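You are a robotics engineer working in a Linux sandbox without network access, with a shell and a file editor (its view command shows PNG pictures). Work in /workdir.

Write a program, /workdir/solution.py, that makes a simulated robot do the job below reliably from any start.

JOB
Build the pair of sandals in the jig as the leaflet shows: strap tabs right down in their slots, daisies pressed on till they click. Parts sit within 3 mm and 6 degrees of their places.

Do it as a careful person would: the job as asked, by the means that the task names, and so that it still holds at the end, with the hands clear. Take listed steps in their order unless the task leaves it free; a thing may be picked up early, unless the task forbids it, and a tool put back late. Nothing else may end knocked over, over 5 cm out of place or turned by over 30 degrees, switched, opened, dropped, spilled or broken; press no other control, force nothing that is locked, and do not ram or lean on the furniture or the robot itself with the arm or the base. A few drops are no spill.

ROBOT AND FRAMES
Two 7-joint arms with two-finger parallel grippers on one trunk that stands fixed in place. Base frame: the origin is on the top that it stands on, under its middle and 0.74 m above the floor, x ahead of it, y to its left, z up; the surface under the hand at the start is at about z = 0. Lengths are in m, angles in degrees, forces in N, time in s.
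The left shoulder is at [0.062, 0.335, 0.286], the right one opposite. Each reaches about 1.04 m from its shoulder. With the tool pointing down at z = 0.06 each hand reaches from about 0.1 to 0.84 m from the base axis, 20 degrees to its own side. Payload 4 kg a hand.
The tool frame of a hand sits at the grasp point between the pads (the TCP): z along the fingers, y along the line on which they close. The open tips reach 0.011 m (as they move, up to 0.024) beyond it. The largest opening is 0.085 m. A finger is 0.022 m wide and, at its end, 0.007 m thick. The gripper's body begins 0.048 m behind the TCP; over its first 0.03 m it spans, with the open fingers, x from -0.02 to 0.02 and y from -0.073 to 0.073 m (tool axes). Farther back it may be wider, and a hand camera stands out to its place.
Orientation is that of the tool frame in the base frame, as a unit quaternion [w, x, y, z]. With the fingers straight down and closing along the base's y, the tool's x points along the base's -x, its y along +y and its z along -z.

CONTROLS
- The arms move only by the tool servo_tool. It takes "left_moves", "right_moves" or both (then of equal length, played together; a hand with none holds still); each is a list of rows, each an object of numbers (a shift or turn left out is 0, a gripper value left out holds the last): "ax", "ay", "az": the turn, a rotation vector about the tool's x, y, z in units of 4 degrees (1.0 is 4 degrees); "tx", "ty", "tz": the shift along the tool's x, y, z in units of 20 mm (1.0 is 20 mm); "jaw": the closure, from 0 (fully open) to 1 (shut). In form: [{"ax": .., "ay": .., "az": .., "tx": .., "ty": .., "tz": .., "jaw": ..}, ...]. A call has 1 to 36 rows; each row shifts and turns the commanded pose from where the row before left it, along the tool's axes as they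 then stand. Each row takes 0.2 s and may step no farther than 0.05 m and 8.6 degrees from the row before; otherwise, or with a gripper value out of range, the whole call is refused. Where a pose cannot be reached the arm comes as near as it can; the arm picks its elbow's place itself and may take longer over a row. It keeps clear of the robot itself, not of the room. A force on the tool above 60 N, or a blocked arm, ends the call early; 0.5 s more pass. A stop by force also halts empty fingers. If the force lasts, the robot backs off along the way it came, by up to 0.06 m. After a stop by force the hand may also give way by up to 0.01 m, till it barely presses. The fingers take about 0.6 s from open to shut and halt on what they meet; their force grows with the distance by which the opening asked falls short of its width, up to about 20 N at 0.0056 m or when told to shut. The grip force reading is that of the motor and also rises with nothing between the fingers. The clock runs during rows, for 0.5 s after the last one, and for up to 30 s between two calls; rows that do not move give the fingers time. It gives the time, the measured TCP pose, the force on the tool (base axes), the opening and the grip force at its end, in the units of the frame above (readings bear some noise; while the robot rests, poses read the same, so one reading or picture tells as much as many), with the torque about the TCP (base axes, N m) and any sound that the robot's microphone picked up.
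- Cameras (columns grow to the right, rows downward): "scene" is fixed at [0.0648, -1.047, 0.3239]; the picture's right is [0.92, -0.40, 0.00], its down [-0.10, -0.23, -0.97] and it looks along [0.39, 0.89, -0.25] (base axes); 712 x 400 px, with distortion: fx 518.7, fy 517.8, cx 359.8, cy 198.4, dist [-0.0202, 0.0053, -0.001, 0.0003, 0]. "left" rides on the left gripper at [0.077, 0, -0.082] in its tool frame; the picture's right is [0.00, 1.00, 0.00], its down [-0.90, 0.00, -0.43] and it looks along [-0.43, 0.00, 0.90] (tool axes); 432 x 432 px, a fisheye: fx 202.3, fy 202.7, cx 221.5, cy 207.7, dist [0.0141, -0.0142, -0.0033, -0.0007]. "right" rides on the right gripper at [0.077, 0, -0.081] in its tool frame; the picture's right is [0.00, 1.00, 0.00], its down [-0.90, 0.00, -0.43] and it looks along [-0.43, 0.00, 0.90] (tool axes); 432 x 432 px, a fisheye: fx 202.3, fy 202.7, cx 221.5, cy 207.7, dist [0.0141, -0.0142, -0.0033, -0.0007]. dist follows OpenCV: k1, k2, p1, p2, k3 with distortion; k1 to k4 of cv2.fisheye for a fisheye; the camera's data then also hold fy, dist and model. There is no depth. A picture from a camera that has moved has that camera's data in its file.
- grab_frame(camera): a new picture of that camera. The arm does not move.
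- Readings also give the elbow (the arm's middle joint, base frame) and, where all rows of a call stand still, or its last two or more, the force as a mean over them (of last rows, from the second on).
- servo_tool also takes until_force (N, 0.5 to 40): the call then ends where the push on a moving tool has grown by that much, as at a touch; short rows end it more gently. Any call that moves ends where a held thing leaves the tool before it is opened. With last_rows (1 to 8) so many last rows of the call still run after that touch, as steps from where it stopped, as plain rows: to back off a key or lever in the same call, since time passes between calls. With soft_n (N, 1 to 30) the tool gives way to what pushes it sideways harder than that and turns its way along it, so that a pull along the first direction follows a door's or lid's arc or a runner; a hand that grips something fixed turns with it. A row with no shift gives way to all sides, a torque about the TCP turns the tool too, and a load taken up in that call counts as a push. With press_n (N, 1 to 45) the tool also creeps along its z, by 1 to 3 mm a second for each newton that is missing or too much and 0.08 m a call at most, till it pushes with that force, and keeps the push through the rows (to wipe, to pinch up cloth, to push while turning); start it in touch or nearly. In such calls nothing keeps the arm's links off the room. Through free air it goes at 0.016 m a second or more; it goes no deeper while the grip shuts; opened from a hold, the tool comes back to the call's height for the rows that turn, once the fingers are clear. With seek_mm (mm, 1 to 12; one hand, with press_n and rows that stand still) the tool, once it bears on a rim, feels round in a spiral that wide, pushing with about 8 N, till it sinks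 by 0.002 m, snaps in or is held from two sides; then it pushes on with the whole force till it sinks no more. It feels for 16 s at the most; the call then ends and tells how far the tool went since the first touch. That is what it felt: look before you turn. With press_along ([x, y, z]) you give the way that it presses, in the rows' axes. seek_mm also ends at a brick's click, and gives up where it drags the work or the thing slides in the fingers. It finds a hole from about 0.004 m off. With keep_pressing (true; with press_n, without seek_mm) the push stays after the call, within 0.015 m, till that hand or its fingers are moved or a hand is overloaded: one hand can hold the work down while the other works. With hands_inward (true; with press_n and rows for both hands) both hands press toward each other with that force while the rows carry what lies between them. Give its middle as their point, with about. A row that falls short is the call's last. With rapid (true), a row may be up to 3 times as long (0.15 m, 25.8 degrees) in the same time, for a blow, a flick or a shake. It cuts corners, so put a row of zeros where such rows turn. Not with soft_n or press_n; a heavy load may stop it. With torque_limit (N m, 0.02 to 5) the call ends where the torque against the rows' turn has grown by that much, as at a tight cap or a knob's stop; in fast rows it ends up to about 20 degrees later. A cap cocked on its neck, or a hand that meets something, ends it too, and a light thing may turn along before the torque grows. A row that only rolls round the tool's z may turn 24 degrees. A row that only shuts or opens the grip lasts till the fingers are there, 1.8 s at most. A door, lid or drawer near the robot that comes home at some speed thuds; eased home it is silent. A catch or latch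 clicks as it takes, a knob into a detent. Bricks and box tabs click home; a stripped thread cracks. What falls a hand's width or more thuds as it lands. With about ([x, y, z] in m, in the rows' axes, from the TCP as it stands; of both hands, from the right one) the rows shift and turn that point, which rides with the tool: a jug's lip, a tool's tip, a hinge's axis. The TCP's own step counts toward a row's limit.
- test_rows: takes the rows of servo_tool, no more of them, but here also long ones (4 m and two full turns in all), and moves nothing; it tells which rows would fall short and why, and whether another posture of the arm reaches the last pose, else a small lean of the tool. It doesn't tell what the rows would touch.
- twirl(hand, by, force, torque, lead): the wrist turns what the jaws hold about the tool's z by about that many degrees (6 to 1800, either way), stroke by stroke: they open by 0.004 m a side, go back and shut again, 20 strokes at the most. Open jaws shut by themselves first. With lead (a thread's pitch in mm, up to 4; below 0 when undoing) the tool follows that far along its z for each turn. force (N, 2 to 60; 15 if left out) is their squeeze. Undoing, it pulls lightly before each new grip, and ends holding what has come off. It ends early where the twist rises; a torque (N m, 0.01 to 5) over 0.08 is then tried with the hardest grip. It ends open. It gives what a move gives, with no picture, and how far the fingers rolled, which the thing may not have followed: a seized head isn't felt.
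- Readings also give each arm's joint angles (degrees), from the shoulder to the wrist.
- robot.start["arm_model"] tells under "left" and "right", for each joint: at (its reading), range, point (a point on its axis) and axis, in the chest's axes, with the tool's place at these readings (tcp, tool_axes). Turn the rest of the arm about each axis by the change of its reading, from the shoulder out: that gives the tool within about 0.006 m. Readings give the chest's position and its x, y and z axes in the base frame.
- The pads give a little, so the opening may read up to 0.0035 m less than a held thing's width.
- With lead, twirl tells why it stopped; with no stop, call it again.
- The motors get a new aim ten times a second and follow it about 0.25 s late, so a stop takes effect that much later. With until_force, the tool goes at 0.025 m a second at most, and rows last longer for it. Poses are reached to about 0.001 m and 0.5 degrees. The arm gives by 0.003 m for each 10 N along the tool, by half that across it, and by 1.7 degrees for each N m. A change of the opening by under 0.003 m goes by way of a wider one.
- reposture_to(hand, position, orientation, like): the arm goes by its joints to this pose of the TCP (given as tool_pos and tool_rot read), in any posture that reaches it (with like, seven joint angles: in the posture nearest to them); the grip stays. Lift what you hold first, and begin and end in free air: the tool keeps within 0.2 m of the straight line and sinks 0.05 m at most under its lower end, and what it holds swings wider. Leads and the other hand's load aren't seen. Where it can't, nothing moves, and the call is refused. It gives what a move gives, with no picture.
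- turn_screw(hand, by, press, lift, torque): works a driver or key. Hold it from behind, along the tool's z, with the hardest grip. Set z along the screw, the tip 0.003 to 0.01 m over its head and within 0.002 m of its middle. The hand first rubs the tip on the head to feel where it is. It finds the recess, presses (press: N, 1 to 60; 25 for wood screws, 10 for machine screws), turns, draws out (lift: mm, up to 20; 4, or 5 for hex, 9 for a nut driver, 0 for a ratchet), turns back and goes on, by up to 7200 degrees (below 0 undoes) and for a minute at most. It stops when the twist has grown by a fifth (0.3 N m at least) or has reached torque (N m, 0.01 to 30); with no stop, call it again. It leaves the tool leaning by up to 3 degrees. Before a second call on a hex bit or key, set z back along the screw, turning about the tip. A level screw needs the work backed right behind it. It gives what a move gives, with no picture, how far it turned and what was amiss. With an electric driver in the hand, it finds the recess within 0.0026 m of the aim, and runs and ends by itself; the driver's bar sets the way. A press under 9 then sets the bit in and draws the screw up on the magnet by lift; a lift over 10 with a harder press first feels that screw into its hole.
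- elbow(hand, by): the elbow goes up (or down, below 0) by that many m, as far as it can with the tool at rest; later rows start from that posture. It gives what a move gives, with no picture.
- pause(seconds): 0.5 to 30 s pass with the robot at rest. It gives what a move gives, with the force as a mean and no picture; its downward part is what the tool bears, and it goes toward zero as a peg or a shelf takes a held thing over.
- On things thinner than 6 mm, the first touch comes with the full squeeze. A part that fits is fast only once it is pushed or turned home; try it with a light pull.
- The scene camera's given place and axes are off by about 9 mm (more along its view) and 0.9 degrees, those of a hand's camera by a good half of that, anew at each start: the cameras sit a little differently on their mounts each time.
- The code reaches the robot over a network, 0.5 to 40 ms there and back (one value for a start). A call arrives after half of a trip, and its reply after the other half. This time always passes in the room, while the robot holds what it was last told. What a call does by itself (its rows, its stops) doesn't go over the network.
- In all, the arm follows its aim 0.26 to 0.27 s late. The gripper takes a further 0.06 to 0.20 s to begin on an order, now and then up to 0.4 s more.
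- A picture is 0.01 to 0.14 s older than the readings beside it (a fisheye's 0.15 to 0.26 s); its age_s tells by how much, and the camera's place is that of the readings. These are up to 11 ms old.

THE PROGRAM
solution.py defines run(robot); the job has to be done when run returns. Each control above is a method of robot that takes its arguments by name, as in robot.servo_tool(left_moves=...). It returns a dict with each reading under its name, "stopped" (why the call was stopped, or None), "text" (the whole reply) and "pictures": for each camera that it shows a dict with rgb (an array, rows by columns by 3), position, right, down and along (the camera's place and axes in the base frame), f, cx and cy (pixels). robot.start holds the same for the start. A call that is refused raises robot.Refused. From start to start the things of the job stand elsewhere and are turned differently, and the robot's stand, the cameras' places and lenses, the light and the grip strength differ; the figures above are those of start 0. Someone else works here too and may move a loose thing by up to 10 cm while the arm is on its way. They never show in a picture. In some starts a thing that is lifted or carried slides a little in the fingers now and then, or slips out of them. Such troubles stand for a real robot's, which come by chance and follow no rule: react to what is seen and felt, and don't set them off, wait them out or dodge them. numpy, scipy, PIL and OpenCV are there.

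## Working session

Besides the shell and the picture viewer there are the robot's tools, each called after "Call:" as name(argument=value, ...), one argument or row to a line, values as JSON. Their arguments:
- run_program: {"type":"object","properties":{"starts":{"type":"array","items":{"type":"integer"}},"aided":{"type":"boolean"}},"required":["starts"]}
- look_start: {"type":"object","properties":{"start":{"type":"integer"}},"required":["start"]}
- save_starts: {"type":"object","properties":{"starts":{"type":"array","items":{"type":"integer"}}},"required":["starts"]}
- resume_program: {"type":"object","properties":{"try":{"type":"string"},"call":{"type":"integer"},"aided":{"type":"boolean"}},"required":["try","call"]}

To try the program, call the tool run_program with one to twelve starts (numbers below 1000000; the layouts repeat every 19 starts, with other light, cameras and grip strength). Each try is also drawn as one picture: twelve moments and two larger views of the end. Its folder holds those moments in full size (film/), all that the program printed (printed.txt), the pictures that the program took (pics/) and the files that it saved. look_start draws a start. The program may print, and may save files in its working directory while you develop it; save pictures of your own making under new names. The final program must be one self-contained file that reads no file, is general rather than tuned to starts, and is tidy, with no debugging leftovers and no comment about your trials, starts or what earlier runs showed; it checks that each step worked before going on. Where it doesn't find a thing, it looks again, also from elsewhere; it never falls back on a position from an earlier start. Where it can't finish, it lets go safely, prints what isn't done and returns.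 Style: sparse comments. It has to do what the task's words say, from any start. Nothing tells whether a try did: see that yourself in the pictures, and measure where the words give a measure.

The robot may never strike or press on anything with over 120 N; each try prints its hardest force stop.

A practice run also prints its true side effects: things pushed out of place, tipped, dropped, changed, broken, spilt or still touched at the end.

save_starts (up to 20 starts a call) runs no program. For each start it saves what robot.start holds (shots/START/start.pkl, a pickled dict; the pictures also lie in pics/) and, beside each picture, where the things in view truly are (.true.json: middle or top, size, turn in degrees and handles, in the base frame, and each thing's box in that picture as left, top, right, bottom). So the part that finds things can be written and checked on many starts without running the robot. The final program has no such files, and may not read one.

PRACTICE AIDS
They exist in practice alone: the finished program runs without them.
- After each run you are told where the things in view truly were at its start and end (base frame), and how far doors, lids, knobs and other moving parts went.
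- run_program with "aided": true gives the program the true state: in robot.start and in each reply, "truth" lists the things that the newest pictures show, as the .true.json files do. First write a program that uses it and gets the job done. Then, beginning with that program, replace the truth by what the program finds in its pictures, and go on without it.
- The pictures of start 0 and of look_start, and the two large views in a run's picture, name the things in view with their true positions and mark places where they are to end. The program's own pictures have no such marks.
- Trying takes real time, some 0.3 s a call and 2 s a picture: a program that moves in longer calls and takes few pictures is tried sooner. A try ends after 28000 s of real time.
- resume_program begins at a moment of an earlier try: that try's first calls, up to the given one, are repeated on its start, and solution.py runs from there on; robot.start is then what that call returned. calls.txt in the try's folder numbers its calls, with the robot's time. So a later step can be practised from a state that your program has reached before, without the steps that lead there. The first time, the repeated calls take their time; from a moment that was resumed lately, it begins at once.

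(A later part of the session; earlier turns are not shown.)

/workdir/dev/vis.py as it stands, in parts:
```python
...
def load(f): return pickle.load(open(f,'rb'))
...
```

```bash
cd /workdir && cat src/60_work.py
```

```text
# ---------------------------------------------------------------- handling

SURE = 0.5
SLIDES = [shift(x=0.01), shift(x=-0.01), shift(z=0.008), turn("y", 12), turn("y", -12)]


def placed(pose, **coordinates):
    pose = pose.copy()
    for axis, value in coordinates.items():
        pose["xyz".index(axis), 3] = value
    return pose


class Worker(Arm):
    """An arm that keeps clear of the scene while it looks at, takes and puts down things."""

    def __init__(self, robot, name, scene):
        super().__init__(robot, name)
        self.scene, self.partner = scene, None
        place = np.array([0.43, 0.52 * self.side, 0.2])
        self.rest = pointing_down(*place, self.bearing(place))

    def room(self, tool, opening, within):
        within = self.scene.hand_room(tool, opening, within, self.held)
        if self.held:
            within = self.scene.room(Body(self.held.shape, tool @ inverse(self.grip)), within, self.held)
        own, other = (np.linspace(joints[:-1], joints[1:], 8).reshape(-1, 3)
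                      for joints in (self.skeleton(tool), self.partner.skeleton(self.partner.pose)))
        return min(within, cdist(own, other).min() - 0.16)

    def routes(self, goal):
        yield [self.pose, goal]
        for rise in (0, 0.025, 0.05, 0.09, 0.15, 0.24):
            top = max(self.pose[2, 3], goal[2, 3]) + rise
            a, b = placed(self.pose, z=top), placed(goal, z=top)
            plain = [pointing_down(*pose[:3, 3], self.bearing(pose[:3, 3])) for pose in (a, b)]
            for vias in ([], [placed(a, x=0.38), placed(b, x=0.38)], plain[:1], plain[1:],
                         [make_pose(b[:3, :3], a[:3, 3])], [make_pose(a[:3, :3], b[:3, 3])],
                         [placed(pose, x=0.38) for pose in plain]):
                yield [self.pose, a, *vias, b, goal]

    def clear_ways(self, goal, opening):
        ends = (self.pose, goal)
        rooms = [self.room(end, opening, 0.013) - 1.5 * MM for end in ends]

        def passable(tool):
            needed = min(room + 0.1 * apart(tool, end)[0] for room, end in zip(rooms, ends))
            needed = min(needed, 0.0115)
            return np.isfinite(self.strain(tool, slack=1)) and self.room(tool, opening, 0.012) > needed

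        for way in sorted((self.sweep(route) for route in self.routes(goal)), key=len):
            halves = (nudged(a, difference(b, a) / 2) for a, b in zip([self.pose] + way, way))
            if all(map(passable, way[::3] + way[1::3] + way[2::3])) and all(map(passable, halves)):
                yield way

    def way_to(self, goal, opening):
        return next(filter(self.can_follow, islice(self.clear_ways(goal, opening), 4)), None)

    def travel(self, goal, opening=None):
        widest = max(self.opening, opening or 0)
        if abs(self.joints[2]) > 45:
            self.raise_elbow()
        way = self.way_to(goal, widest)
        if way is None:
            self.straighten()
            way = self.way_to(goal, widest)
        if way is None:
            raise Setback(f"the {self.name} hand has no clear way")
        arrived = self.follow(way, opening)
        self.check_hold()
        distance, angle = apart(self.pose, goal)
        if not arrived or distance > 0.015 or angle > 5:
            raise Setback(f"the {self.name} hand did not get where it was sent")

    def straighten(self):
        """Rises into free air and undoes what the joints have wound up."""
        self.move(placed(self.pose, z=max(self.pose[2, 3], 0.2)), until_force=10)
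        y = np.clip(self.pose[1, 3], self.shoulder[1] - 0.35, self.shoulder[1] + 0.35)
        self.move(placed(self.pose, x=min(self.pose[0, 3], 0.42)))
        self.unwind(0.42, y, 0.22)
        self.check_hold()

    def align(self, pose):
        """Brings the held part to the pose, as closely as the arm's scatter allows."""
        skin = self.held.shape.skin
        for _ in range(4):
            self.move(pose @ self.grip, 5 * MM, still=0)
            self.check_hold()
            misses = (transform(self.held.pose, skin) - transform(pose, skin)) * (1, 1, 0.4)
            if np.linalg.norm(misses, axis=1).max() < 0.6 * MM:
                return

    def park(self):
        if apart(self.pose, self.rest)[0] > 0.02:
            self.travel(self.rest)

    def view(self, thing, earlier=(), distance=0.2):
        """A picture of the thing, from another direction than the earlier ones."""
        target, options = thing.middle, []
        for twist, pitch, aside, farther in product(
                range(-120, 121, 30), (25, 0, -15), (0, -0.4, 0.4), (0, 0.04, 0.1)):
            attitude = (turn("z", self.bearing(target) + twist) @ DOWN @ turn("y", pitch))[:3, :3]
            ahead = unit(np.array([aside, 0, 1])) * (distance + farther)
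            tool = make_pose(attitude, target - attitude @ transform(CAMERA, ahead))
            eye = (tool @ CAMERA)[:3, 3]
            way, angle = apart(tool, self.pose)
            sameness = sum(max(0, 42 - angle_between(eye - target, shot.eye - target)) for shot in earlier)
            cost = max(way / 0.4, angle / 70) + self.strain(tool) + farther / 0.03
            options.append((cost + sameness / 5 + abs(angle_between(eye - target, UP) - 26) / 12, tool, eye))
        points = transform(shift(z=5 * MM) @ thing.pose, thing.shape.skin[::10])
        options = sorted((option for option in options if np.isfinite(option[0])), key=itemgetter(0))
        for hidden, (_, tool, eye) in product((0.3, 0.7), options):
            if tool[2, 3] < 0.1 or self.room(tool, WIDEST, 0.02) < 0.018:
                continue
            if all(screen.blocks(eye, points).mean() < hidden for screen in self.scene.screens(thing)):
                self.travel(tool, WIDEST)
                return self.look()
        raise Setback(f"the {self.name} hand has no view of the {thing.kind}")

    def views(self, thing, count, distance):
        shots = []
        for _ in range(count):
            shots.append(self.view(thing, shots, distance))
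        return shots

    def close_ups(self, part):
        return self.views(part, 2, 0.21 if part.side else 0.17)

    def resting_places(self, part):
        """Poses in which the part may be put down, with what each costs."""
        attitudes = [(0, np.eye(4))]
        if part.kind in STRAPS:
            attitudes += [(8, turn("y", 90)), (8, turn("y", -90))]
        if part.kind == "daisy" and lean(part.pose) > 90:
            attitudes += [(8, turn("y", 68) @ turn("z", yaw)) for yaw in np.arange(22.5, 360, 45)]
            attitudes += [(24, turn("y", 180))]
        spots = self.scene.free_spots(part)
        spots = sorted(spots, key=lambda spot: self.side * spot[1] < self.side * self.scene.jig.pose[1, 3])
        for (cost, attitude), spot, yaw in product(attitudes, spots[:12:3], range(0, 360, 20)):
            pose = turn("z", yaw) @ attitude @ shift(*-part.shape.middle)
            yield cost, shift(*spot) @ shift(z=-transform(pose, part.shape.skin)[:, 2].min()) @ pose

    def grasp_pose(self, part, grasp):
        """Where the tool takes the part, kept off what it rests on; None if that is blocked."""
        tool = part.pose @ grasp.tool
        lacking = MM - self.scene.room(hand_things(tool, grasp.width)[0], MM, part)
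        tool = shift(z=lacking) @ tool
        return tool if lacking < 3 * MM and self.scene.is_clear(tool, grasp, part) else None

    def effort(self, tool):
        return max(self.strain(tool), self.strain(tool @ shift(z=-STAND_OFF), slack=0.5))

    def choose_grasp(self, part, goals):
        """A grasp and the index of the goal it can reach, or None if the part must be turned first."""
        picks = [(grasp.cost + self.effort(part.pose @ grasp.tool), grasp)
                 for grasp in grasps_for(part.kind, part.side)]
        picks = [pick for pick in picks if np.isfinite(pick[0])]
        takes = lru_cache(None)(lambda i: self.grasp_pose(part, picks[i][1]) is not None)
        direct = ((0, goal, index) for index, goal in enumerate(goals))
        for targets in (direct, ((*place, None) for place in self.resting_places(part))):
            moves = [(extra + cost + self.effort(goal @ grasp.tool), i, goal, index)
                     for extra, goal, index in targets for i, (cost, grasp) in enumerate(picks)
                     if grasp.final or index is None]
            for cost, i, goal, index in sorted(moves, key=itemgetter(0)):
                grasp = picks[i][1]
                if np.isfinite(cost) and takes(i) and self.scene.is_clear(goal @ grasp.tool, grasp, part):
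                    log("grasp cost %.1f tilt %.0f->%.0f open %.0f" % (cost, lean(part.pose @ grasp.tool @ DOWN), lean(goal @ grasp.tool @ DOWN), grasp.opening * 1e3), index)  #dbg
                    return grasp, index
        raise Setback(f"the {self.name} hand cannot get at the {part.kind}")

    def take(self, part, grasp):
        self.travel(part.pose @ grasp.tool @ shift(z=-STAND_OFF), grasp.opening)
        fit = Fit(part.shape, [self.look()], part.pose, leeway(3, 0.3, 0.7, 3), others=self.scene.things(part))
        note("hover", part, fit)  #dbg
        if fit.quality < 0.65 * part.quality or apart(fit.pose, part.pose)[0] > 5 * MM:
            raise Setback(f"the {part.kind} is no longer where it was")
        part.pose = fit.pose
        tool = self.grasp_pose(part, grasp)
        if tool is None or not all(self.move(tool @ shift(z=-back), until_force=5) for back in (0.01, 0)):
            raise Setback(f"the fingers cannot get round the {part.kind}")
        x, _, z = (inverse(part.pose @ grasp.tool) @ self.pose)[:3, 3]
        self.set_opening(0)
        log("width", self.opening, grasp.width, "off %.1f %.1f" % (x * 1e3, z * 1e3))  #dbg
        if not -5 * MM < self.opening - grasp.width < 4 * MM:
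            self.set_opening(grasp.opening)
            raise Setback(f"the fingers did not close on the {part.kind}")
        self.held, self.grip = part, grasp.tool @ shift(x, 0, z)
        self.move(shift(z=0.025) @ self.pose, 0.01)
        self.see_grip()

    def check_hold(self):
        part = self.held
        if part:
            part.pose = self.pose @ inverse(self.grip)
            if self.opening < 0.018:
                self.held = None
                part.pose = placed(part.pose, z=0.01)
                raise Setback(f"the {part.kind} slipped out of the fingers")

    def see_grip(self):
        """Measures how the held part sits between the fingers."""
        self.check_hold()
        part, shot = self.held, self.look()
        pads = shot.tool @ shift(z=0.014)
        depth, pitch = (0.05, 0.2) if part.kind == "daisy" else (1.5, 6)
        spread = np.array([3 * MM, 0.4 * MM, depth * MM, 1.5 * DEG, pitch * DEG, 1.5 * DEG])

        def fit_after(slide):
            guess = pads @ slide @ inverse(self.grip @ shift(z=0.014))
            return Fit(part.shape, [shot], guess, spread, (8, 5, 3, 2), frame=pads)

        fit = fit_after(np.eye(4))
        for slide in SLIDES if fit.quality < 0.7 else ():
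            other = fit_after(slide)
            fit = other if other.quality > fit.quality + 0.1 else fit
        log("grip", np.round(difference(inverse(shot.tool) @ fit.pose, inverse(self.grip)) * [1e3, 1e3, 1e3, 57, 57, 57], 1), "q %.2f" % fit.quality); draw(shot, part.shape, fit.pose)  #dbg
        if fit.quality < 0.35:
            raise Setback(f"the {part.kind} sits oddly in the fingers")
        part.pose, self.grip = fit.pose, inverse(fit.pose) @ shot.tool
        return shot

    def release(self):
        self.ease()
        self.held.pose, self.held = self.pose @ inverse(self.grip), None
        self.set_opening(self.opening + 0.01)
        self.move(self.pose @ shift(z=-STAND_OFF), 0.02)

    def put_down(self):
        part = self.held
        self.see_grip()
        grasp = Grasp(self.grip, self.opening, self.opening + 0.01, 0, False)
        moves = [(cost + self.effort(pose @ self.grip) + apart(pose @ self.grip, self.pose)[1] / 200, pose)
                 for cost, pose in self.resting_places(part)]
        for cost, pose in sorted(moves, key=itemgetter(0)):
            if np.isfinite(cost) and self.scene.is_clear(shift(z=2 * MM) @ pose @ self.grip, grasp, part):
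                break
        else:
            raise Setback(f"there is nowhere to put the {part.kind} down")
        self.travel(shift(z=0.02) @ pose @ self.grip)
        self.see_grip()
        self.move(shift(z=6 * MM) @ pose @ self.grip, 0.01)
        self.move(shift(z=-3 * MM) @ pose @ self.grip, 2 * MM, until_force=2.5)
        self.release()

    def recover(self):
        """Sets down what the hand holds and draws it back."""
        if self.held:
            with suppress(Setback):
                self.put_down()
        if self.held:
            self.move(placed(self.pose, z=0), 0.01, until_force=2.5)
            self.release()
        elif self.pose[2, 3] < 0.15:
            self.move(self.pose @ shift(z=-STAND_OFF), 0.02)
```

```bash
cd /workdir && cat src/70_task.py src/90_dbg.py; cat dev/tv.py dev/resume.py S L
```

```text
# ---------------------------------------------------------------- the job

# What each part sits on, how far it sinks from its first touch, and the pushes that seat it.
Step = namedtuple("Step", "base depth forces")
STEPS = {
    "sole": Step("print", 8 * MM, [12]),
    "cork": Step("sole", 20 * MM, [12]),
    "footbed": Step("cork", 4 * MM, [12]),
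    "toe strap": Step("footbed", TAB_LENGTH * MM, [14]),
    "instep strap": Step("footbed", TAB_LENGTH * MM, [14]),
    "daisy": Step("toe strap", (STUD_TOP - STUD_FOOT) * MM, [9, 14, 20]),
}
HEIGHTS = (0.006, 0.03, 0.054, 0.08)


def seats(kind, side):
    """The equally good poses of a part in the frame of what it sits on."""
    top = THICKNESS.get(STEPS[kind].base, STUD_FOOT)
    if kind == "daisy":
        return [shift(z=top * MM) @ turn("z", yaw + 22.5) for yaw in range(0, 360, 45)]
    if kind in STRAPS:
        x, y = STRAPS[kind]["place"]
        seat = shift(x * MM, y * side * MM, (top - TAB_LENGTH) * MM)
        return [seat, seat @ turn("z", 180)]
    return [shift(z=top * MM)]


class Job:
    def __init__(self, robot):
        self.robot, self.scene = robot, Scene()
        self.arms = {side: Worker(robot, name, self.scene) for name, side in SIDES.items()}
        for side, arm in self.arms.items():
            arm.partner = self.arms[-side]

    def missing(self):
        return [step for step in product(STEPS, SIDES.values()) if step not in self.scene.built]

    def base(self, kind, side):
        return self.scene.built[STEPS[kind].base, side]

    def hand_for(self, thing, side, swap=False):
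        """The arm that is to handle the thing, with the other one out of its way."""
        arm = self.arms[1 if thing.middle[1] > self.scene.jig.middle[1] - 0.2 * side else -1]
        arm = arm.partner if swap else arm
        arm.partner.park()
        return arm

    def prepare(self):
        scene, arms = self.scene, self.arms.values()
        shots = [Shot(self.robot.start["pictures"][arm.name], arm.mount, arm.opening) for arm in arms]
        for y, z in ((0.4, 0.3), (0.2, 0.33), (0.55, 0.33)):
            for arm in arms:
                arm.move(placed(arm.pose, x=0.4, z=0.36))
                arm.unwind(0.45, y * arm.side, z)
                shots.append(arm.look())
                arm.mount.grey = grey_of(shot.middle_colours() for shot in shots if shot.mount is arm.mount)
            scene.jig = find_jig(shots)
            log("jig", show(scene.jig.pose), scene.jig.quality)  #dbg
            if scene.jig.quality > 0.4:
                break
        else:
            raise Setback("the jig is not to be found")
        for arm in arms:
            arm.partner.park()
            shots += self.calibrate(arm) + self.overview(arm)
        scene.board, scene.leaflet, wall = find_furniture(shots)
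        scene.fixtures.append(wall)
        for side in SIDES.values():
            place = shift(0, side * FOOT_APART * MM, THICKNESS["jig"] * MM)
            scene.built["print", side] = Thing("print", scene.jig.pose @ place, side)
        log("furniture", [show(thing.pose) for thing in (scene.board, scene.leaflet, wall)])  #dbg
        for kind in STEPS:
            found = find_parts(kind, shots, [scene.leaflet])
            scene.loose += [part for part in found[:2] if part.quality > 0.3]
            log("survey", kind, [(part.side, show(part.pose), "%.2f" % part.quality) for part in found[:3]])  #dbg

    def calibrate(self, arm):
        jig, shots = self.scene.jig, []
        for swing in (0, 20):
            for out, height, twist, pitch in ((0.04, 0.19, -75, 0), (0.11, 0.2, 0, -20),
                                              (0.04, 0.19, 85, 0), (0.14, 0.35, 30, 0)):
                yaw = turn("z", arm.bearing(jig.middle) + twist * arm.side + swing)
                eye = shift(*jig.pose[:2, 3]) @ yaw @ shift(out, 0, height)
                tool = eye @ DOWN @ turn("y", pitch) @ shift(*-CAMERA[:3, 3])
                arm.follow(arm.sweep([arm.pose, tool]), still=3)
                shots.append(arm.look())
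            ring = along_outline(1.2 * jig.shape.prisms[0].outline, 5 * MM)[0]
            arm.mount.grey = grey_of(shot.colours(transform(jig.pose, at_height(ring, 0))) for shot in shots)
            pose, quality = calibrate(arm.mount, shots, jig.pose)
            log("calibrated", show(pose), quality)  #dbg
            if quality > SURE:
                jig.pose = placed(pose, z=THICKNESS["board"] * MM)
                arm.mount.arm_error = jig.pose @ inverse(pose)
                arm.pose = arm.mount.arm_error @ arm.pose
                arm.travel(pointing_down(*jig.pose[:2, 3], 0.062, arm.bearing(jig.middle)), 0); arm.move(placed(arm.pose, z=0.036), 2 * MM, until_force=3); arm.push(3, 6); log("TOUCH", (arm.pose[2, 3] - tip_reach(0)) * 1e3 - 21.2, "offset", arm.mount.arm_error[2, 3] * 1e3, "cam", ((arm.mount.stated @ arm.mount.error)[:3, 3] - arm.mount.stated[:3, 3]) * 1e3); arm.move(placed(arm.pose, z=0.15))  #dbg
                return shots
            arm.mount.error = np.eye(4)
            jig.pose = find_jig(shots).pose
        raise Setback(f"the {arm.name} camera cannot be calibrated")

    def overview(self, arm, nearer=0.0):
        shots = []
        for x, y, z, yaw in ((0.42, 0.22, 0.25, 75), (0.52, 0.36, 0.31, 0), (0.42, 0.52, 0.25, -75)):
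            y = self.scene.jig.pose[1, 3] + (y - 2 * nearer) * arm.side
            with suppress(Setback):
                arm.travel(pointing_down(x - nearer, y, z, yaw * arm.side), WIDEST)
            shots.append(arm.look())
        return shots

    def refind_jig(self, arm, mark):
        """Finds a part of the build again and carries the jig and the rest along with it."""
        scene = self.scene
        found = [thing for thing in find_parts(mark.kind, arm.views(mark, 3, 0.33), (), mark.pose[2, 3])
                 if thing.side == mark.side and abs(thing.pose[2, 3] - mark.pose[2, 3]) < 4 * MM]
        if found and found[0].quality > SURE and apart(found[0].pose, mark.pose)[0] > 4 * MM:
            change = levelled(found[0].pose, 0) @ inverse(levelled(mark.pose, 0))
            log("JIG MOVED", show(change))  #dbg
            for thing in (scene.jig, *scene.built.values()):
                thing.pose = change @ thing.pose

    def measure(self, part, pose, shots):
        """Whether the pictures show the part at about that pose; if so, it is moved there."""
        others = self.scene.things(part)
        poses = [pose]
        if part.kind in STRAPS:
            poses += strap_poses(part.kind, shots, transform(pose, part.shape.middle))
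        best = confirmed([Thing(part.kind, pose, part.side) for pose in poses], shots, others)[0]
        if part.kind == "daisy" and lean(best.pose) < 7:
            best.pose = levelled(best.pose)
            confirmed([best], shots, others, leeway(3, 3, 0.01, 5))
        note("locate", Thing(part.kind, pose, part.side), best, shots)  #dbg
        if best.quality < SURE or self.is_twin(part, best):
            return False
        part.pose, part.quality = best.pose, best.quality
        return True

    def is_twin(self, part, thing):
        return any(other.kind == part.kind and np.linalg.norm(other.middle - thing.middle) < 0.018
                   for other in self.scene.things(part))

    def sightings(self, part, shots):
        """Where else in the pictures the part may be, the likeliest first."""
        screens = [self.scene.leaflet, *self.scene.built.values()]
        found = [thing for height in HEIGHTS for thing in find_parts(part.kind, shots, screens, height)
                 if thing.side == part.side and thing.quality > 0.25 and not self.is_twin(part, thing)]
        log("sightings", [(show(thing.pose), "%.2f" % thing.quality) for thing in distinct(found)])  #dbg
        return distinct(found)[:2]

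    def searches(self, arm, part):
        """Sets of pictures that take in more and more of the table."""
        with suppress(Setback):
            arm.partner.park()
            yield arm.views(part, 3, 0.33)
        for nearer in (0, 0.08):
            shots = []
            for arm in self.arms.values():
                arm.partner.park()
                shots += self.overview(arm, nearer)
            yield shots

    def locate(self, part, side, swap):
        """Measures the part from close by, wherever it is, and returns the arm that did so."""
        arm, shots = self.hand_for(part, side, swap), []
        with suppress(Setback):
            shots = arm.close_ups(part)
        if shots and self.measure(part, part.pose, shots):
            return arm
        for shots in filter(None, chain([shots], self.searches(arm, part))):
            for sighting in self.sightings(part, shots):
                with suppress(Setback):
                    arm = self.hand_for(sighting, side, swap)
                    if self.measure(part, sighting.pose, arm.close_ups(sighting)):
                        return arm
        raise Setback(f"the {part.kind} is not to be found")

    def is_seated(self, part, side, shots):
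        base = self.base(part.kind, side)
        goal = min((base.pose @ seat for seat in seats(part.kind, side)),
                   key=lambda goal: apart(goal, part.pose)[1])
        fit = Fit(part.shape, shots, goal, leeway(3, 3, 0.2, 5), others=self.scene.things(part))
        rise = (transform(fit.pose, part.shape.skin) - transform(goal, part.shape.skin))[:, 2]
        distance, angle = apart(levelled(fit.pose, goal[2, 3]), goal)
        note("seated rise %.1f" % (np.abs(rise).max() * 1e3), Thing(part.kind, goal, part.side), fit, shots)  #dbg
        seated = (fit.quality > 0.45 and np.abs(rise).max() < 2.5 * MM and distance < 2.7 * MM
                  and (angle < 5 or part.kind == "daisy"))
        if seated:
            part.pose = levelled(fit.pose)
        return seated

    def aim(self, arm, base, seat, side):
        """Holds the part beside its seat and measures both in one picture."""
        scene, part = self.scene, arm.held
        tool = shift(z=STEPS[part.kind].depth + 0.022) @ base.pose @ seat @ arm.grip
        aside = 0.085 * side * scene.jig.pose[:3, 1] if part.side else -0.03 * tool[:3, 0]
        tool = shift(*aside) @ tool
        while arm.room(tool, arm.opening, 0.01) < 8 * MM and tool[2, 3] < 0.2:
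            tool = shift(z=0.01) @ tool
        arm.travel(tool)
        shot = arm.see_grip()
        fit = Fit(base.shape, [shot], base.pose, leeway(10, 0.1, 0.01, 10), others=scene.things(base))
        note("base", base, fit, [shot])  #dbg
        if fit.quality < 0.4 or apart(fit.pose, base.pose)[0] > 5 * MM:
            arm.recover()
            self.refind_jig(arm, base if base.side else self.base(base.kind, side))
            raise Setback(f"the {base.kind} is no longer where it was")
        base.pose = fit.pose

    def insert(self, arm, seat, side):
        part = arm.held
        base, step = self.base(part.kind, side), STEPS[part.kind]

        def height():
            arm.check_hold()
            log("   at", np.round(difference(part.pose, goal) * [1e3, 1e3, 1e3, 57, 57, 57], 1), arm.force)  #dbg
            return part.pose[2, 3] - goal[2, 3]

        for _ in range(3):
            self.aim(arm, base, seat, side)
            goal = base.pose @ seat
            arm.travel(shift(z=step.depth + 0.01) @ goal @ arm.grip)
            arm.move(shift(z=step.depth + 3 * MM) @ goal @ arm.grip, 2 * MM)
            arm.see_grip()
            arm.align(shift(z=step.depth + 2 * MM) @ goal)
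            arm.clicked = False
            height()  #dbg
            arm.move(shift(z=-4 * MM) @ goal @ arm.grip, step.depth / 10 + MM, until_force=4)
            entered = min(0.65 * step.depth, 4 * MM)
            if height() > entered and not arm.clicked:
                log("SEEK")  #dbg
                arm.push(12, 4, seek_mm=3)
            for force in step.forces:
                if height() < entered and not arm.clicked:
                    arm.push(force, 6)
            if arm.clicked if part.kind == "daisy" else height() < 2.2 * MM:
                arm.release()
                return part.kind != "daisy" or arm.clicked
            log("RETRY")  #dbg
            arm.move(shift(z=step.depth + 0.01) @ goal @ arm.grip, 5 * MM)
        raise Setback(f"the {part.kind} does not go home")

    def pick_part(self, kind, side):
        """The loose part nearest to its side; one not seen so far is first looked for at the jig."""
        scene, own = self.scene, side if kind in THICKNESS else 0
        parts = [part for part in scene.loose if (part.kind, part.side) == (kind, own)]
        if not parts:
            parts = [Thing(kind, scene.jig.pose, own)]
            scene.loose += parts
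        return max(parts, key=lambda part: self.half(side) * part.middle[1])

    def mount(self, kind, side):
        part, places = self.pick_part(kind, side), seats(kind, side)
        setbacks = 0
        for _ in range(10):
            try:
                arm = self.locate(part, self.half(side), swap=setbacks % 3 == 2)
                grasp, index = arm.choose_grasp(part, [self.base(kind, side).pose @ seat for seat in places])
                arm.take(part, grasp)
                if index is None:
                    arm.put_down()
                    continue
                if self.insert(arm, places[index], side) and any(
                        self.is_seated(part, side, arm.close_ups(part)) for _ in range(2)):
                    self.scene.loose.remove(part)
                    self.scene.built[kind, side] = part
                    return
            except Setback as setback:
                log("SETBACK", setback)  #dbg
                setbacks += 1
                if setbacks == 6:
                    raise
                for arm in self.arms.values():
                    arm.recover()
        raise Setback(f"the {kind} does not stay in its place")

    def half(self, side):
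        """On which of the robot's sides that sandal lies."""
        return side if self.scene.jig.pose[1, 1] > -0.3 else -side

    def inspect(self):
        """Looks both sandals over and counts what is out of place as loose again."""
        built = self.scene.built
        for side in SIDES.values():
            arm = self.hand_for(built["toe strap", side], self.half(side))
            shots = arm.views(built["toe strap", side], 2, 0.2)
            for kind in (*STRAPS, "daisy"):
                part = built[kind, side]
                if (STEPS[kind].base, side) not in built or not (
                        self.is_seated(part, side, shots) or self.is_seated(part, side, arm.close_ups(part))):
                    log("UNSEATED", kind, side)  #dbg
                    self.scene.loose.append(built.pop((kind, side)))

    def build(self):
        for _ in range(3):
            for kind, side in self.missing():
                log("=====", kind, side); save_state(self)  #dbg
                self.mount(kind, side)
            self.inspect()
            if not self.missing():
                return
        raise Setback("parts keep coming loose")


def run(robot):
    job = Job(robot)
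    try:
        job.prepare()
        job.build()
        print("Both sandals are built.")
    except (Setback, robot.Refused) as trouble:
        names = {side: name for name, side in SIDES.items()}
        undone = ", ".join(f"{names[side]} {kind}" for kind, side in job.missing())
        print(f"Stopped: {trouble}. Not done: {undone}.")
    for arm in job.arms.values():
        with suppress(Setback, robot.Refused):
            arm.recover()
            arm.park()


import pickle, time, re
DBG = dict(n=0, calls=0, clock=0.0, log=None, shot=None)
def log(*a):
    if DBG["log"] is None: DBG["log"] = open("log.txt", "w", buffering=1)
    print("%4d %5.0f" % (DBG["calls"], DBG["clock"]), *a, file=DBG["log"])
def show(T): return '[%.1f %.1f %.1f] yaw %.1f lean %.1f' % (*T[:3, 3] * 1000, heading(T), lean(T))
def keep(arm, picture):
    DBG["calls"] += 1
    p = dict(picture); p.update(hand=arm.name, width=arm.opening, mount=vars(arm.mount),
        held=arm.held and (arm.held.kind, arm.held.side, arm.grip))
    pickle.dump(p, open("p%03d.pkl" % DBG["calls"], "wb"))
    DBG["shot"] = Shot(picture, arm.mount, arm.opening)
def trace(arm, goal, rows, options):
    DBG["calls"] += 1; r = arm.reply; DBG["clock"] = r["clock"]
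    extra = [l for l in r["text"].split("\n") if not re.match(r"\s*(left_|right_|chest|clock|left joints allow|right joints allow)", l)]
    log("   .", arm.name, rows, {k: v for k, v in options.items() if k != "press_along"} or "", "err %.1f %.1f" % (apart(arm.pose, goal)[0] * 1e3, apart(arm.pose, goal)[1]),
        np.round(arm.pose[:3, 3] * 1e3, 1), "F", arm.force, "J", arm.joints.round().astype(int), "w %.1f" % (arm.opening * 1e3), re.sub("; the commanded pose[a-z ,']*| \\((left|right) hand\\)", "", " ".join(extra)).replace("the force on the tool changed by as much as was asked", "touch"))
def tested(reply):
    DBG["calls"] += 1
    if DBG["calls"] < 12 or len(reply) > DBG.setdefault("ok", len(reply)) or "hand would" in reply["text"]: log("TEST", reply["text"])
def draw(shot, shape, pose, others=()):
    k = min(4.0, 150 / np.ptp(shot.project(transform(pose, shape.skin)), axis=0).max() * 1.9)
    im = cv2.resize(shot.rgb[..., ::-1].astype(np.uint8), None, fx=k, fy=k, interpolation=cv2.INTER_CUBIC)
    for e in shape.edges:
        P, px, n = visible_edges(shot, shape, e, pose, others)
        if not len(P): continue
        off, ok = find_edges(shot, e, px, n, 2)
        for p, o, g in zip(px, off, ok):
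            cv2.circle(im, tuple(int(round(v * 8)) for v in (p + 0.5) * k - 0.5), 5, (0, 255, 0) if g and abs(o) < 0.7 else (0, 255, 255) if g else (255, 0, 0), -1, cv2.LINE_AA, 3)
    px = shot.project(transform(pose, shape.skin)); c = (px.min(0) + px.max(0)) / 2 * k
    im = cv2.getRectSubPix(im, (360, 360), tuple(float(round(v)) for v in c)); DBG["n"] += 1
    cv2.putText(im, str(DBG["calls"]), (4, 16), 0, 0.5, (0, 255, 255))
    cv2.imwrite("d%03d_%03d.jpg" % (DBG["calls"], DBG["n"]), im)
def note(what, part, fit, shots=None):
    log(what, part.kind, show(fit.pose), "d", np.round(difference(fit.pose, part.pose) * [1e3, 1e3, 1e3, 57, 57, 57], 1), "q %.2f" % fit.quality)
    for s in shots or [DBG["shot"]]: draw(s, part.shape, fit.pose)
def save_state(job):
    sc = job.scene; t = lambda x: (x.kind, x.pose, x.side, x.quality)
    pickle.dump(dict(fixtures=[t(x) for x in sc.fixtures], board=t(sc.board), leaflet=t(sc.leaflet), jig=t(sc.jig), loose=[t(x) for x in sc.loose],
        built={k: t(x) for k, x in sc.built.items()}, calls=DBG["calls"], arms={s: dict(shoulder=a.shoulder, pose=a.pose, opening=a.opening, joints=a.joints, mount=vars(a.mount)) for s, a in job.arms.items()}),
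        open("s%03d.pkl" % DBG["calls"], "wb"))
def load_state(robot, S):
    def t(x):
        thing = Thing(*x[:3]); thing.quality = x[3]; return thing
    job = Job.__new__(Job); job.robot = robot; job.scene = sc = Scene(); job.arms = {}; DBG["calls"] = S["calls"]
    sc.fixtures, sc.loose = [t(x) for x in S["fixtures"]], [t(x) for x in S["loose"]]
    sc.board, sc.leaflet, sc.jig, sc.built = t(S["board"]), t(S["leaflet"]), t(S["jig"]), {k: t(x) for k, x in S["built"].items()}
    for name, s in SIDES.items():
        a = job.arms[s] = Worker.__new__(Worker); d = dict(S["arms"][s]); a.mount = Mount.__new__(Mount); vars(a.mount).update(d.pop("mount")); vars(a).update(d)
        a.robot, a.name, a.side, a.scene, a.held, a.grip, a.clicked = robot, name, s, sc, None, None, False
        p = np.array([0.43, 0.52 * s, 0.2]); a.rest = pointing_down(*p, a.bearing(p))
        if robot: a.read(robot.start)
    for s, a in job.arms.items(): a.partner = job.arms[-s]
    return job
np.set_printoptions(suppress=True, linewidth=200)
import sys,pickle,time,glob;sys.path.insert(0,'/workdir/dev')
from lib import *
import lib
from vis import load,grid
np.set_printoptions(precision=2,suppress=True,linewidth=170)
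def mounts(start): return {h:Mount(start['pictures'][h],np.array(start[h+'_tool_pos'])) for h in SIDES}
def show(T): return '[%.1f %.1f %.1f] yaw %.1f lean %.1f'%(*T[:3,3]*1000,heading(T),lean(T))
def overlay(shot,shape,pose,k=3,size=None,others=(),reach=2):
    im=cv2.resize(shot.rgb[...,::-1].astype(np.uint8),None,fx=k,fy=k,interpolation=cv2.INTER_CUBIC)
    for e in shape.edges:
        P,px,n=visible_edges(shot,shape,e,pose,others)
        if not len(P): continue
        off,ok=find_edges(shot,e,px,n,reach)
        for p,o,g in zip(px,off,ok):
            cv2.circle(im,tuple(int(round(v*8)) for v in (p+0.5)*k-0.5),6,(0,255,0) if g and abs(o)<0.7 else (0,255,255) if g else (255,0,0),-1,cv2.LINE_AA,3)
    if size:
        c=shot.project(transform(pose,shape.middle))*k; im=cv2.getRectSubPix(im,size,tuple(float(round(v)) for v in c))
    return im
def closeups():
    S={}
    for run,st,n,x0 in (('004_start0',0,8,[0.289,-0.11]),('005_start4',4,4,[0.339,-0.01])):
        M=mounts(load(f'/workdir/shots/{st}/start.pkl'))
        for f in glob.glob(f'/workdir/runs/{run}/*.pkl'):
            p=load(f); S[st,f.split('/')[-1][:-4]]=Shot(p,M[p['hand']],p['width'])
        for h in SIDES:
            T,q=calibrate(M[h],[S[st,f'jig_{h}{i}'] for i in range(n)],shift(*x0,0.0092))
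            print(h,show(T),'%.2f'%q,difference(M[h].error,np.eye(4))*1000,M[h].stated[:3,3]*1000)
    return S
def truth(st):
    import json
    out={}
    for f in sorted(glob.glob(f'/workdir/shots/{st%19}/pics/*.true.json')):
        T=json.load(open(f)); T=T['things'] if isinstance(T,dict) else T
        for t in T: out[t['name'],tuple(t['centre'])]=t
    return list(out.values())
def survey(st):
    d=f'/workdir/runs/007_start{st}/'; s0=load(d+'start.pkl'); M=mounts(s0); S={}
    for f in glob.glob(d+'*[0-9].pkl'):
        p=load(f); S[f.split('/')[-1][:-4]]=Shot(p,M[p['hand']],p['width'])
    for h in SIDES: S['start_'+h]=Shot(s0['pictures'][h],M[h],0.085)
    return M,S
def versus(thing,T):
    key={'cork':'cork','sole':'sole'}.get(thing.kind,thing.kind); side={1:'left',-1:'right',0:''}[thing.side]
    c=[t for t in T if key in t['name'] and side in t['name']]
    t=min(c,key=lambda t:np.linalg.norm(t['centre']-thing.middle)); d=(thing.middle-t['centre'])*1e3
    return '%s%+d q%.2f d=%.0f,%.0f,%.0f lean %.0f/%d'%(thing.kind[:4],thing.side,thing.quality,*d,lean(thing.pose),t['tilt'])
def state(run,n=9999):
    fs=[f for f in glob.glob(f'/workdir/runs/{run}*/s[0-9]*.pkl')]; fs.sort(key=lambda f:int(f.split('/')[-1][1:-4]))
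    return load(([f for f in fs if int(f.split('/')[-1][1:-4])<=n] or fs[:1])[-1])
_M={}
def mount(run,h):
    if (run,h) not in _M:
        S=state(run,0); m=_M[run,h]=Mount.__new__(Mount); m.arm_error=np.eye(4); m.grey=None; vars(m).update(S['arms'][SIDES[h]]['mount'])
        if m.grey is None:
            ring=transform(S['jig'][1],at_height(along_outline(1.2*shape_of('jig').prisms[0].outline,.005)[0],0))
            m.grey=grey_of([s.colours(ring) for s in [s for s in (pic(run,n) for n in pics(run) if 9<n<45) if s.name==h][:4]])
    return _M[run,h]
def pic(run,n):
    p=load(glob.glob(f'/workdir/runs/{run}*/p{n:03d}.pkl')[0]); s=Shot(p,mount(run,p['hand']),p['width']); s.held=p['held']; s.name=p['hand']; return s
def pics(run): return sorted(int(f.split('/')[-1][1:-4]) for f in glob.glob(f'/workdir/runs/{run}*/p[0-9]*.pkl'))
def job(run,n):
    j=load_state(None,state(run,n))
    for a in j.arms.values(): a.mount=mount(run,a.name)
    return j
lib.log=lambda *a:print(*a); lib.draw=lambda *a:None
# python3 dev/resume.py RUN CALL [extra.py] : build solution.py that goes on from a saved state
import sys,glob,pickle,subprocess,numpy as np
S=pickle.load(open(glob.glob(f'/workdir/runs/{sys.argv[1]}*/s{int(sys.argv[2]):03d}.pkl')[0],'rb'))
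np.set_printoptions(precision=12,threshold=10000)
code='\nfrom numpy import array, float32\nSTATE = %r\nJob0 = Job\ndef _init(self, robot): vars(self).update(vars(load_state(robot, STATE)))\nJob.__init__ = _init\nJob.prepare = lambda self: None\n'%S
if len(sys.argv)>3: code+=open(sys.argv[3]).read()
open('/tmp/resume.py','w').write(code); subprocess.run(['/workdir/build.sh','/tmp/resume.py'])
#!/usr/bin/env python3
# S runprefix : compact summary of unusual events
import sys,glob,re
for d in sorted(glob.glob(f'/workdir/runs/{sys.argv[1]}*')):
    try: L=open(d+'/log.txt').read().split('\n')
    except Exception: print(d,'no log'); continue
    out=[];step=''
    for l in L:
        w=l.split()
        if len(w)<3: continue
        if w[2]=='=====': step=w[3][:4]+('L' if w[-1]=='1' else 'R'); continue
        t=' '.join(w[2:]); q=re.search(r'q (\d\.\d+)$',t); ev=None
        if w[2] in('SETBACK','SEEK','RETRY','UNSEATED','JIG','TEST','FINGER') and 'every row' not in t: ev=t[:70]
        elif w[2]=='grasp' and w[-1]=='None': ev='regrasp '+w[6]
        elif q and float(q[1])<(0.5 if w[2]=='grip' else 0.58): ev=w[2]+' q'+q[1]
        elif w[2]=='seated' and float(w[4])>1.7: ev='rise '+w[4]
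        elif 'UNWIND' in t and int(w[0])>9: ev='unwind'
        elif w[2]=='.' and re.search(r'stopped|heard: [^s]|reach',t) and not re.search(r'touch *$|ELBOW|heard: snap stopped in row .: touch',t): ev=re.split(r' w [\d.-]+ ',t)[-1][:90]
        elif w[2]=='grip':
            v=[abs(float(x)) for x in re.search(r'\[(.*)\]',t)[1].split()]
            if max(v)>3.5: ev='slide '+re.search(r'\[.*\]',t)[0]
        if ev: out.append(f'{w[0]} {step} {ev}')
    print('##',d.split('/')[-1],'L%d'%(int(d.split('start')[-1])%19),' '.join(L[-2].split()[:2]),'clicks',sum('snap' in l and ' . ' in l for l in L),open(d+'/printed.txt').read().strip()[-150:])
    print('   '+'; '.join(out[:int(sys.argv[2]) if len(sys.argv)>2 else 25]))
#!/bin/bash
# L run [from to] : log without plain moves
awk -v a=${2:-0} -v b=${3:-9999} '$1>=a && $1<=b' /workdir/runs/$1*/log.txt | grep -v -E '^ *[0-9]+ +[0-9]+ +\. [a-z]+ [0-9].* w [0-9. -]*$' | sed -E 's/ J \[[^]]*\]//' | tr -s ' ' | cut -c1-${W:-220}
```

```bash
cd /workdir && cat dev/x2.py; ./S 015 40
```

```text
def run(robot):
    job = Job(robot); out = {}
    for arm in job.arms.values():
        arm.move(placed(arm.pose, x=0.4, z=0.36)); arm.unwind(0.45, 0.4 * arm.side, 0.3)
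    arm = job.arms[1]; home = pointing_down(0.32, -0.05, 0.16, 0)
    def call(rows, **o):
        arm.read(robot.servo_tool(left_moves=rows, **o)); return arm.pose.copy()
    def series(name, f, n=24):
        arm.move(home); out[name] = [arm.pose.copy()] + [f(1 - 2 * (i % 2)) for i in range(n)]
    series('still', lambda s: call([{}]), 6)
    series('0.05mm', lambda s: call([dict(tz=s * .0025)]))
    series('0.3mm', lambda s: call([dict(tz=s * .015)]))
    series('1mm', lambda s: call([dict(tz=s * .05)]))
    series('1mm x', lambda s: call([dict(tx=s * .05)]))
    series('1mm+4still', lambda s: call([dict(tz=s * .05)] + [{}] * 4))
    series('5x0.2mm', lambda s: call([dict(tz=s * .01)] * 5))
    series('0.3deg', lambda s: call([dict(az=s * .075)]))
    series('8x2mm', lambda s: call([dict(tz=s * .1)] * 8))
    series('8x2mm until', lambda s: call([dict(tz=s * .1)] * 8, until_force=6))
    series('creep', lambda s: call([{}] * 5, press_n=6, press_along=[0, 0, s]))
    series('creep12', lambda s: call([{}] * 5, press_n=12, press_along=[0, 0, s]), 8)
    series('creep3', lambda s: call([{}] * 5, press_n=3, press_along=[0, 0, s]), 8)
    pickle.dump(out, open('out.pkl', 'wb'))
## 015_start38 L0 724 942 clicks 0 Stopped: the instep strap does not stay in its place. Not done: right instep strap, left daisy, right daisy.
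   81 soleL SEEK; 164 soleR SEEK; 178 corkL unwind; 207 corkL SEEK; 208 corkL the left tool went since the first touch: [0.0004, 0.0004, -0.0106] stopped in row 4: it s; 238 corkR unwind; 239 corkR SETBACK the right hand has no clear way; 276 corkR SEEK; 445 instL regrasp 30->30; 487 instL SEEK; 488 instL the left tool went since the first touch: [-0.0004, -0.0017, -0.014] stopped in row 4: it ; 506 instR regrasp 14->15; 528 instR regrasp 14->15; 550 instR regrasp 14->15; 572 instR regrasp 14->15; 594 instR regrasp 14->15; 616 instR regrasp 15->15; 638 instR regrasp 14->15; 660 instR regrasp 14->15; 682 instR regrasp 14->15; 704 instR regrasp 14->15
## 015_start39 L1 415 600 clicks 0 Stopped: the right hand cannot get at the instep strap. Not done: left instep strap, right instep strap, left daisy, right daisy.
   360 instL regrasp 46->45; 363 instL unwind; 364 instL SETBACK the left hand has no clear way; 370 instL regrasp 46->45; 373 instL unwind; 374 instL SETBACK the left hand has no clear way; 383 instL SETBACK the right hand cannot get at the instep strap; 391 instL regrasp 46->45; 394 instL unwind; 395 instL SETBACK the left hand has no clear way; 401 instL regrasp 46->45; 404 instL unwind; 405 instL SETBACK the left hand has no clear way; 413 instL SETBACK the right hand cannot get at the instep strap
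## 015_start40 L2 618 846 clicks 1 Stopped: the fingers cannot get round the daisy. Not done: right daisy.
   135 corkL unwind; 164 corkL SEEK; 165 corkL the left tool went since the first touch: [0.0001, 0.0018, -0.0203] stopped in row 4: it s; 194 corkR unwind; 195 corkR SETBACK the right hand has no clear way; 257 footL stopped in row 5: the held thing left the tool; 257 footL SETBACK the footbed slipped out of the fingers; 303 footR regrasp 10->10; 315 footR slide [ 1.9 1.6 3.4 -0.3 3.7 -1.5]; 398 toeR regrasp 37->45; 431 toeR slide [-1.6 -0.1 -0.8 0.3 -4.1 0.1]; 466 instL base q0.45; 547 daisL SEEK; 548 daisL the left tool went since the first touch: [0.001, 0.0039, -0.004] heard: snap stopped in r; 564 daisR SETBACK the right hand cannot get at the daisy; 571 daisR SETBACK the right hand cannot get at the daisy; 580 daisR SETBACK the left hand cannot get at the daisy; 589 daisR SETBACK the right hand cannot get at the daisy; 596 daisR SETBACK the right hand cannot get at the daisy; 605 daisR regrasp 60->60; 610 daisR SETBACK the fingers cannot get round the daisy; 615 daisR unwind
## 015_start47 L9 654 936 clicks 2 Both sandals are built.
   71 soleL SETBACK the fingers did not close on the sole; 78 soleL locate q0.21; 139 soleR SEEK; 253 footL SEEK; 254 footL the left tool went since the first touch: [-0.0013, 0.0034, -0.0002] stopped in row 4: it ; 294 footR SEEK; 295 footR the right tool went since the first touch: [-0.0019, -0.0025, -0.0036] stopped in row 4: i; 334 toeL SEEK; 390 instL regrasp 31->30; 393 instL SETBACK the fingers cannot get round the instep strap; 400 instL regrasp 45->45; 423 instL regrasp 28->60; 458 instL base q0.50; 476 instL TEST left hand would fall short: row 2, 3, 4, 5, 6 (row 2: the arm wou; 477 instL TEST left hand would fall short: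 row 2, 3, 4, 5, 6, 7 (row 2: the arm ; 478 instL TEST left hand would fall short: row 3, 4, 5, 6, 7, 8, 9 (row 3: the a; 479 instL TEST left hand would fall short: row 1, 2, 5, 6, 7, 8, 9 (row 1: joint; 480 instL left hand out of reach, approached as far as the arm can: row 1 (row 1: joint 6, 7 at its ; 482 instL unwind; 494 instR locate q0.00; 500 instR locate q0.00; 506 instR regrasp 30->60; 541 instR base q0.54; 615 daisR slide [ -1.8 -0.1 -0.3 0.1 -11.9 -0. ]; 624 daisR SEEK
## 015_start50 L12 713 1040 clicks 2 Both sandals are built.
   50  unwind; 79 soleL base q0.00; 97 soleL SETBACK the print is no longer where it was; 153 soleR unwind; 196 corkL unwind; 197 corkL SETBACK the right hand has no clear way; 270 corkR SEEK; 271 corkR the right tool went since the first touch: [-0.0028, 0.0008, -0.0205] stopped in row 4: it; 309 footL SEEK; 310 footL the left tool went since the first touch: [0.0038, 0.0001, -0.0035] stopped in row 4: it s; 407 toeR unwind; 416 toeR locate q0.09; 431 toeR regrasp 0->0; 453 toeR locate q0.34; 459 toeR regrasp 29->30; 481 toeR regrasp 45->45; 561 instL SEEK; 562 instL the right tool went since the first touch: [-0.0027, -0.0006, -0.0129] stopped in row 4: i; 628 daisL grip q0.49; 635 daisL SEEK; 636 daisL the right tool went since the first touch: [-0.0029, -0.001, -0.0039] heard: snap stopped ; 656 daisR unwind; 657 daisR SETBACK the left hand has no clear way; 674 daisR unwind; 678 daisR grip q0.46; 682 daisR grip q0.46
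```

```bash
cd /workdir && ls runs/016_start47 | head -20; sed -E 's/ J \[[^]]*\]//' runs/016_start47/log.txt | tr -s ' ' | cut -c1-150 | head -130
```

```text
calls.txt
film
film.png
log.txt
out.pkl
pics
printed.txt
solution.py
 1 2 . left 5 err 3.1 0.0 [401.9 46.3 359.2] F [-0.6 0.2 -0.2] w 85.2 
 2 9 . left UNWIND err 0.5 0.3 [449.6 399.9 299.8] F [-0.5 0.2 0.5] w 85.2 
 3 10 . left 2 err 0.1 0.0 [449.7 399.8 299.8] F [ 0. 0.4 -0.5] w 85.2 
 4 11 . right 4 err 2.1 0.0 [ 398.7 -435.3 360.1] F [-0.8 0.7 -0.5] w 85.1 
 5 19 . right UNWIND err 0.4 0.1 [ 450.1 -400.2 300.3] F [-0.2 -0.4 0.2] w 85.1 
 6 20 . right 2 err 0.1 0.0 [ 450.2 -400.2 300.2] F [ 0.3 -0.2 -0.7] w 85.1 
 7 23 . left 15 err 3.8 0.4 [322. -53. 158.9] F [-0.5 0.5 0. ] w 85.2 
 8 29 . left 3 err 1.1 0.3 [319.2 -49.3 159.7] F [-0.6 0.9 0.5] w 85.2 
 9 48 . left 3 err 1.4 0.3 [319.2 -49.2 159.2] F [ 0.3 -0.2 -0.1] w 85.2 
 10 66 . left 3 err 0.6 0.4 [320.5 -49.8 160.2] F [-0.1 0.6 0.6] w 85.2 
 11 85 . left 3 err 1.2 0.3 [320.1 -49.7 158.8] F [0. 0.5 0.4] w 85.2 
 12 104 . left 3 err 1.0 0.5 [320.5 -50.5 159.3] F [ 0.8 -0.7 -0.2] w 85.2 
 13 141 . left 3 err 1.1 0.4 [319.4 -50.9 160.3] F [-0.5 0.6 -0.4] w 85.2 
 14 179 . left 3 err 0.6 0.3 [319.7 -50.3 159.6] F [ 0.7 -0.3 1. ] w 85.2 
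 15 198 . left 3 err 1.4 0.5 [319.6 -49.2 161.1] F [ 0.8 0.6 -0.3] w 85.2 
 16 250 . left 3 err 0.8 0.4 [319.6 -50.4 159.4] F [-0.2 0.1 -0.1] w 85.2 
 17 302 . left 3 err 0.9 0.5 [319.6 -50. 160.8] F [ 0. -0.6 0.3] w 85.2 
 18 340 . left 3 err 0.6 0.4 [320.2 -50.5 160.3] F [ 0.6 -0.6 0. ] w 85.2 
 19 354 . left 3 err 0.5 0.5 [320.5 -50. 159.8] F [ 0.3 -1.1 -0.1] w 85.2 
```

```bash
cd /workdir && python3 - <<'E'
import pickle,numpy as np
np.set_printoptions(precision=1,suppress=True,linewidth=220)
o=pickle.load(open('runs/016_start47/out.pkl','rb'))
for k,v in o.items():
    P=np.array([p[:3,3] for p in v])*1e3-[320,-50,160]
    print(k); 
    for a in range(2): print('  ',P[:,a])
E
grep -h "commanded" -r runs/015_start47/calls.txt | head -3; head -5 runs/015_start47/calls.txt
```

```text
still
   [2.  2.1 2.1 2.1 2.1 2.1 2.1]
   [-3.  -2.7 -2.7 -2.7 -2.7 -2.7 -2.7]
0.05mm
   [-0.8 -1.  -1.7 -1.7 -1.7 -1.7 -1.1 -1.2 -1.9 -1.9 -2.  -2.  -2.7 -2.6 -2.6 -2.6 -2.6 -2.6 -1.9 -2.  -1.9 -2.  -2.  -1.6 -1.7]
   [0.7 2.2 2.6 2.7 2.7 2.7 3.6 3.5 2.6 4.1 4.1 4.1 3.1 3.2 3.2 3.2 3.2 3.2 2.8 2.8 2.8 2.8 2.8 2.6 2.7]
0.3mm
   [-0.8 -0.8 -0.8 -0.8 -0.8 -0.8 -0.8 -0.2 -0.2 -0.2  0.4  1.2  0.3  0.3  0.4  0.4  0.3  0.2  0.1  0.2  0.2  0.1  0.2  0.1  0.1]
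   [ 0.8  0.8  0.8  0.8  0.8  0.8  0.8 -0.8 -0.7 -0.7  0.3 -0.6  0.2  0.4  0.3  0.3  0.3  0.2  0.2  0.1  0.2  0.2  0.2  0.2  0.2]
1mm
   [ 0.5  0.3 -0.5 -0.2  0.4  0.3  0.3  0.1 -0.1  0.   1.5  0.  -0.1  0.1 -0.1 -0.1 -0.1 -0.3 -1.  -0.9  0.2  0.7 -0.6  0.   0.1]
   [ 0.2  0.2 -0.4 -0.6  0.3  0.2  0.2  0.3  0.2  0.2  0.6  0.3  0.5  0.5  0.4  0.4  0.5  0.5 -0.4 -0.2 -0.8  0.  -0.5  0.5  0.2]
1mm x
   [ 0.1  1.6  0.   0.2 -0.9  0.7  0.5  1.  -0.8  0.  -0.9  0.7  0.1  0.2  0.1  0.9  0.8  2.3  0.3  0.4  0.4  1.1  0.   1.3  0.4]
   [ 0.3  0.5  0.1  0.2  0.8  1.1  1.  -0.5 -0.7  0.2 -0.7 -0.2  0.5  0.5  0.5 -0.4 -0.3 -0.1 -0.4 -0.4 -0.4 -1.   0.  -0.6 -0.3]
1mm+4still
   [ 0.5 -0.4 -0.6 -0.6 -1.1 -0.4 -1.9 -1.  -0.7 -0.5 -0.6 -0.6 -0.4 -0.4 -0.6 -0.7 -0.7 -0.7 -1.5 -0.7 -0.7 -0.6 -0.6 -0.6 -0.4]
   [-0.5  0.3  0.   0.2 -0.7  0.  -0.1 -0.4  0.1  0.   0.   0.   0.1  0.1  0.   0.3  0.3  0.2  0.8  0.3  0.3  0.   0.   0.   0.2]
5x0.2mm
   [-0.6 -0.2 -0.5  0.5 -0.3 -0.2 -0.2 -0.2 -0.5 -0.3 -0.5 -0.3 -0.6  0.9  0.1  0.1 -0.4  0.4 -0.1  0.4  0.2  0.4 -1.  -1.7 -0.6]
   [-0.9  0.2  0.6 -0.2  0.5  0.6  0.4  0.4  0.2  0.3 -0.4 -0.2 -0.2  0.2  0.7  0.6 -0.4  0.7  2.3  0.9  1.  -0.3 -0.4  0.   0.9]
0.3deg
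   [-0.3 -0.3  1.   0.9  0.9  0.1  1.1  1.   1.   1.9  0.8  0.8  0.8  0.8 -0.6  0.4  0.6  0.3  0.4  0.3  0.4  0.4 -0.2  1.   1. ]
   [-0.3 -0.3 -0.3 -0.3 -0.3  0.6 -0.1 -0.1 -0.1 -0.9 -1.2 -1.2 -1.2 -1.2 -1.2 -1.1 -1.2  0.3  0.3  0.  -0.1 -0.1 -0.6 -1.5 -1.5]
8x2mm
   [-0.4 -0.4 -0.7 -1.  -0.8 -1.  -0.5 -0.8 -0.7  0.2 -0.7 -0.2 -1.5 -0.6 -1.8 -0.6 -0.6 -0.9  0.4 -0.1 -1.4 -0.6 -1.  -1.  -0.5]
   [ 0.8  0.6  0.9  1.   1.3  0.4  2.1  0.2  0.3  0.2  1.4 -0.4  1.1  0.1  0.9  1.4  1.1  1.4  0.6  1.5  0.8  1.   0.3  0.5  1.2]
8x2mm until
   [-0.4  1.1  1.1 -0.6  0.9  0.2 -0.3 -0.9 -0.6 -0.9 -0.3 -0.3  0.2  0.5  0.5 -0.4 -0.5 -0.4  0.8  0.5 -0.1  0.8  0.5  0.8  0.4]
   [-0.4 -0.3 -1.6 -0.5 -1.  -0.1 -0.6  0.1 -0.5 -0.1 -0.4 -0.1 -0.6 -0.8  0.2 -0.7 -0.6 -1.  -0.4  0.  -1.4 -0.1 -1.  -0.3 -0.7]
creep
   [-0.4  0.1 -0.1 -0.2 -0.3 -0.3 -0.3 -0.5 -0.6 -0.4 -0.3 -0.3 -0.3 -0.3 -0.2 -0.5  0.  -0.6 -0.6 -0.6 -0.4 -0.7 -0.2 -0.3 -0.4]
   [0.  0.4 0.8 1.1 0.3 0.4 0.6 0.5 0.7 0.4 0.8 0.3 0.8 0.7 0.6 0.5 0.  0.3 0.4 0.5 0.3 0.6 0.  0.4 0.5]
creep12
   [0.2 0.  0.  0.6 0.4 0.5 1.  0.6 0.4]
   [-0.5  0.1  0.1 -0.2 -0.5  0.  -0.4 -0.2  0. ]
creep3
   [ 0.5  0.8  0.6 -0.2  0.6  0.   0.   0.3  0.4]
   [ 0.  -0.5  0.3  0.4  0.1  0.3  0.1 -0.1  0.3]
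1 1.6 s servo_tool
2 9.0 s reposture_to
3 10.0 s servo_tool
4 10.0 s grab_frame
5 11.3 s servo_tool
```

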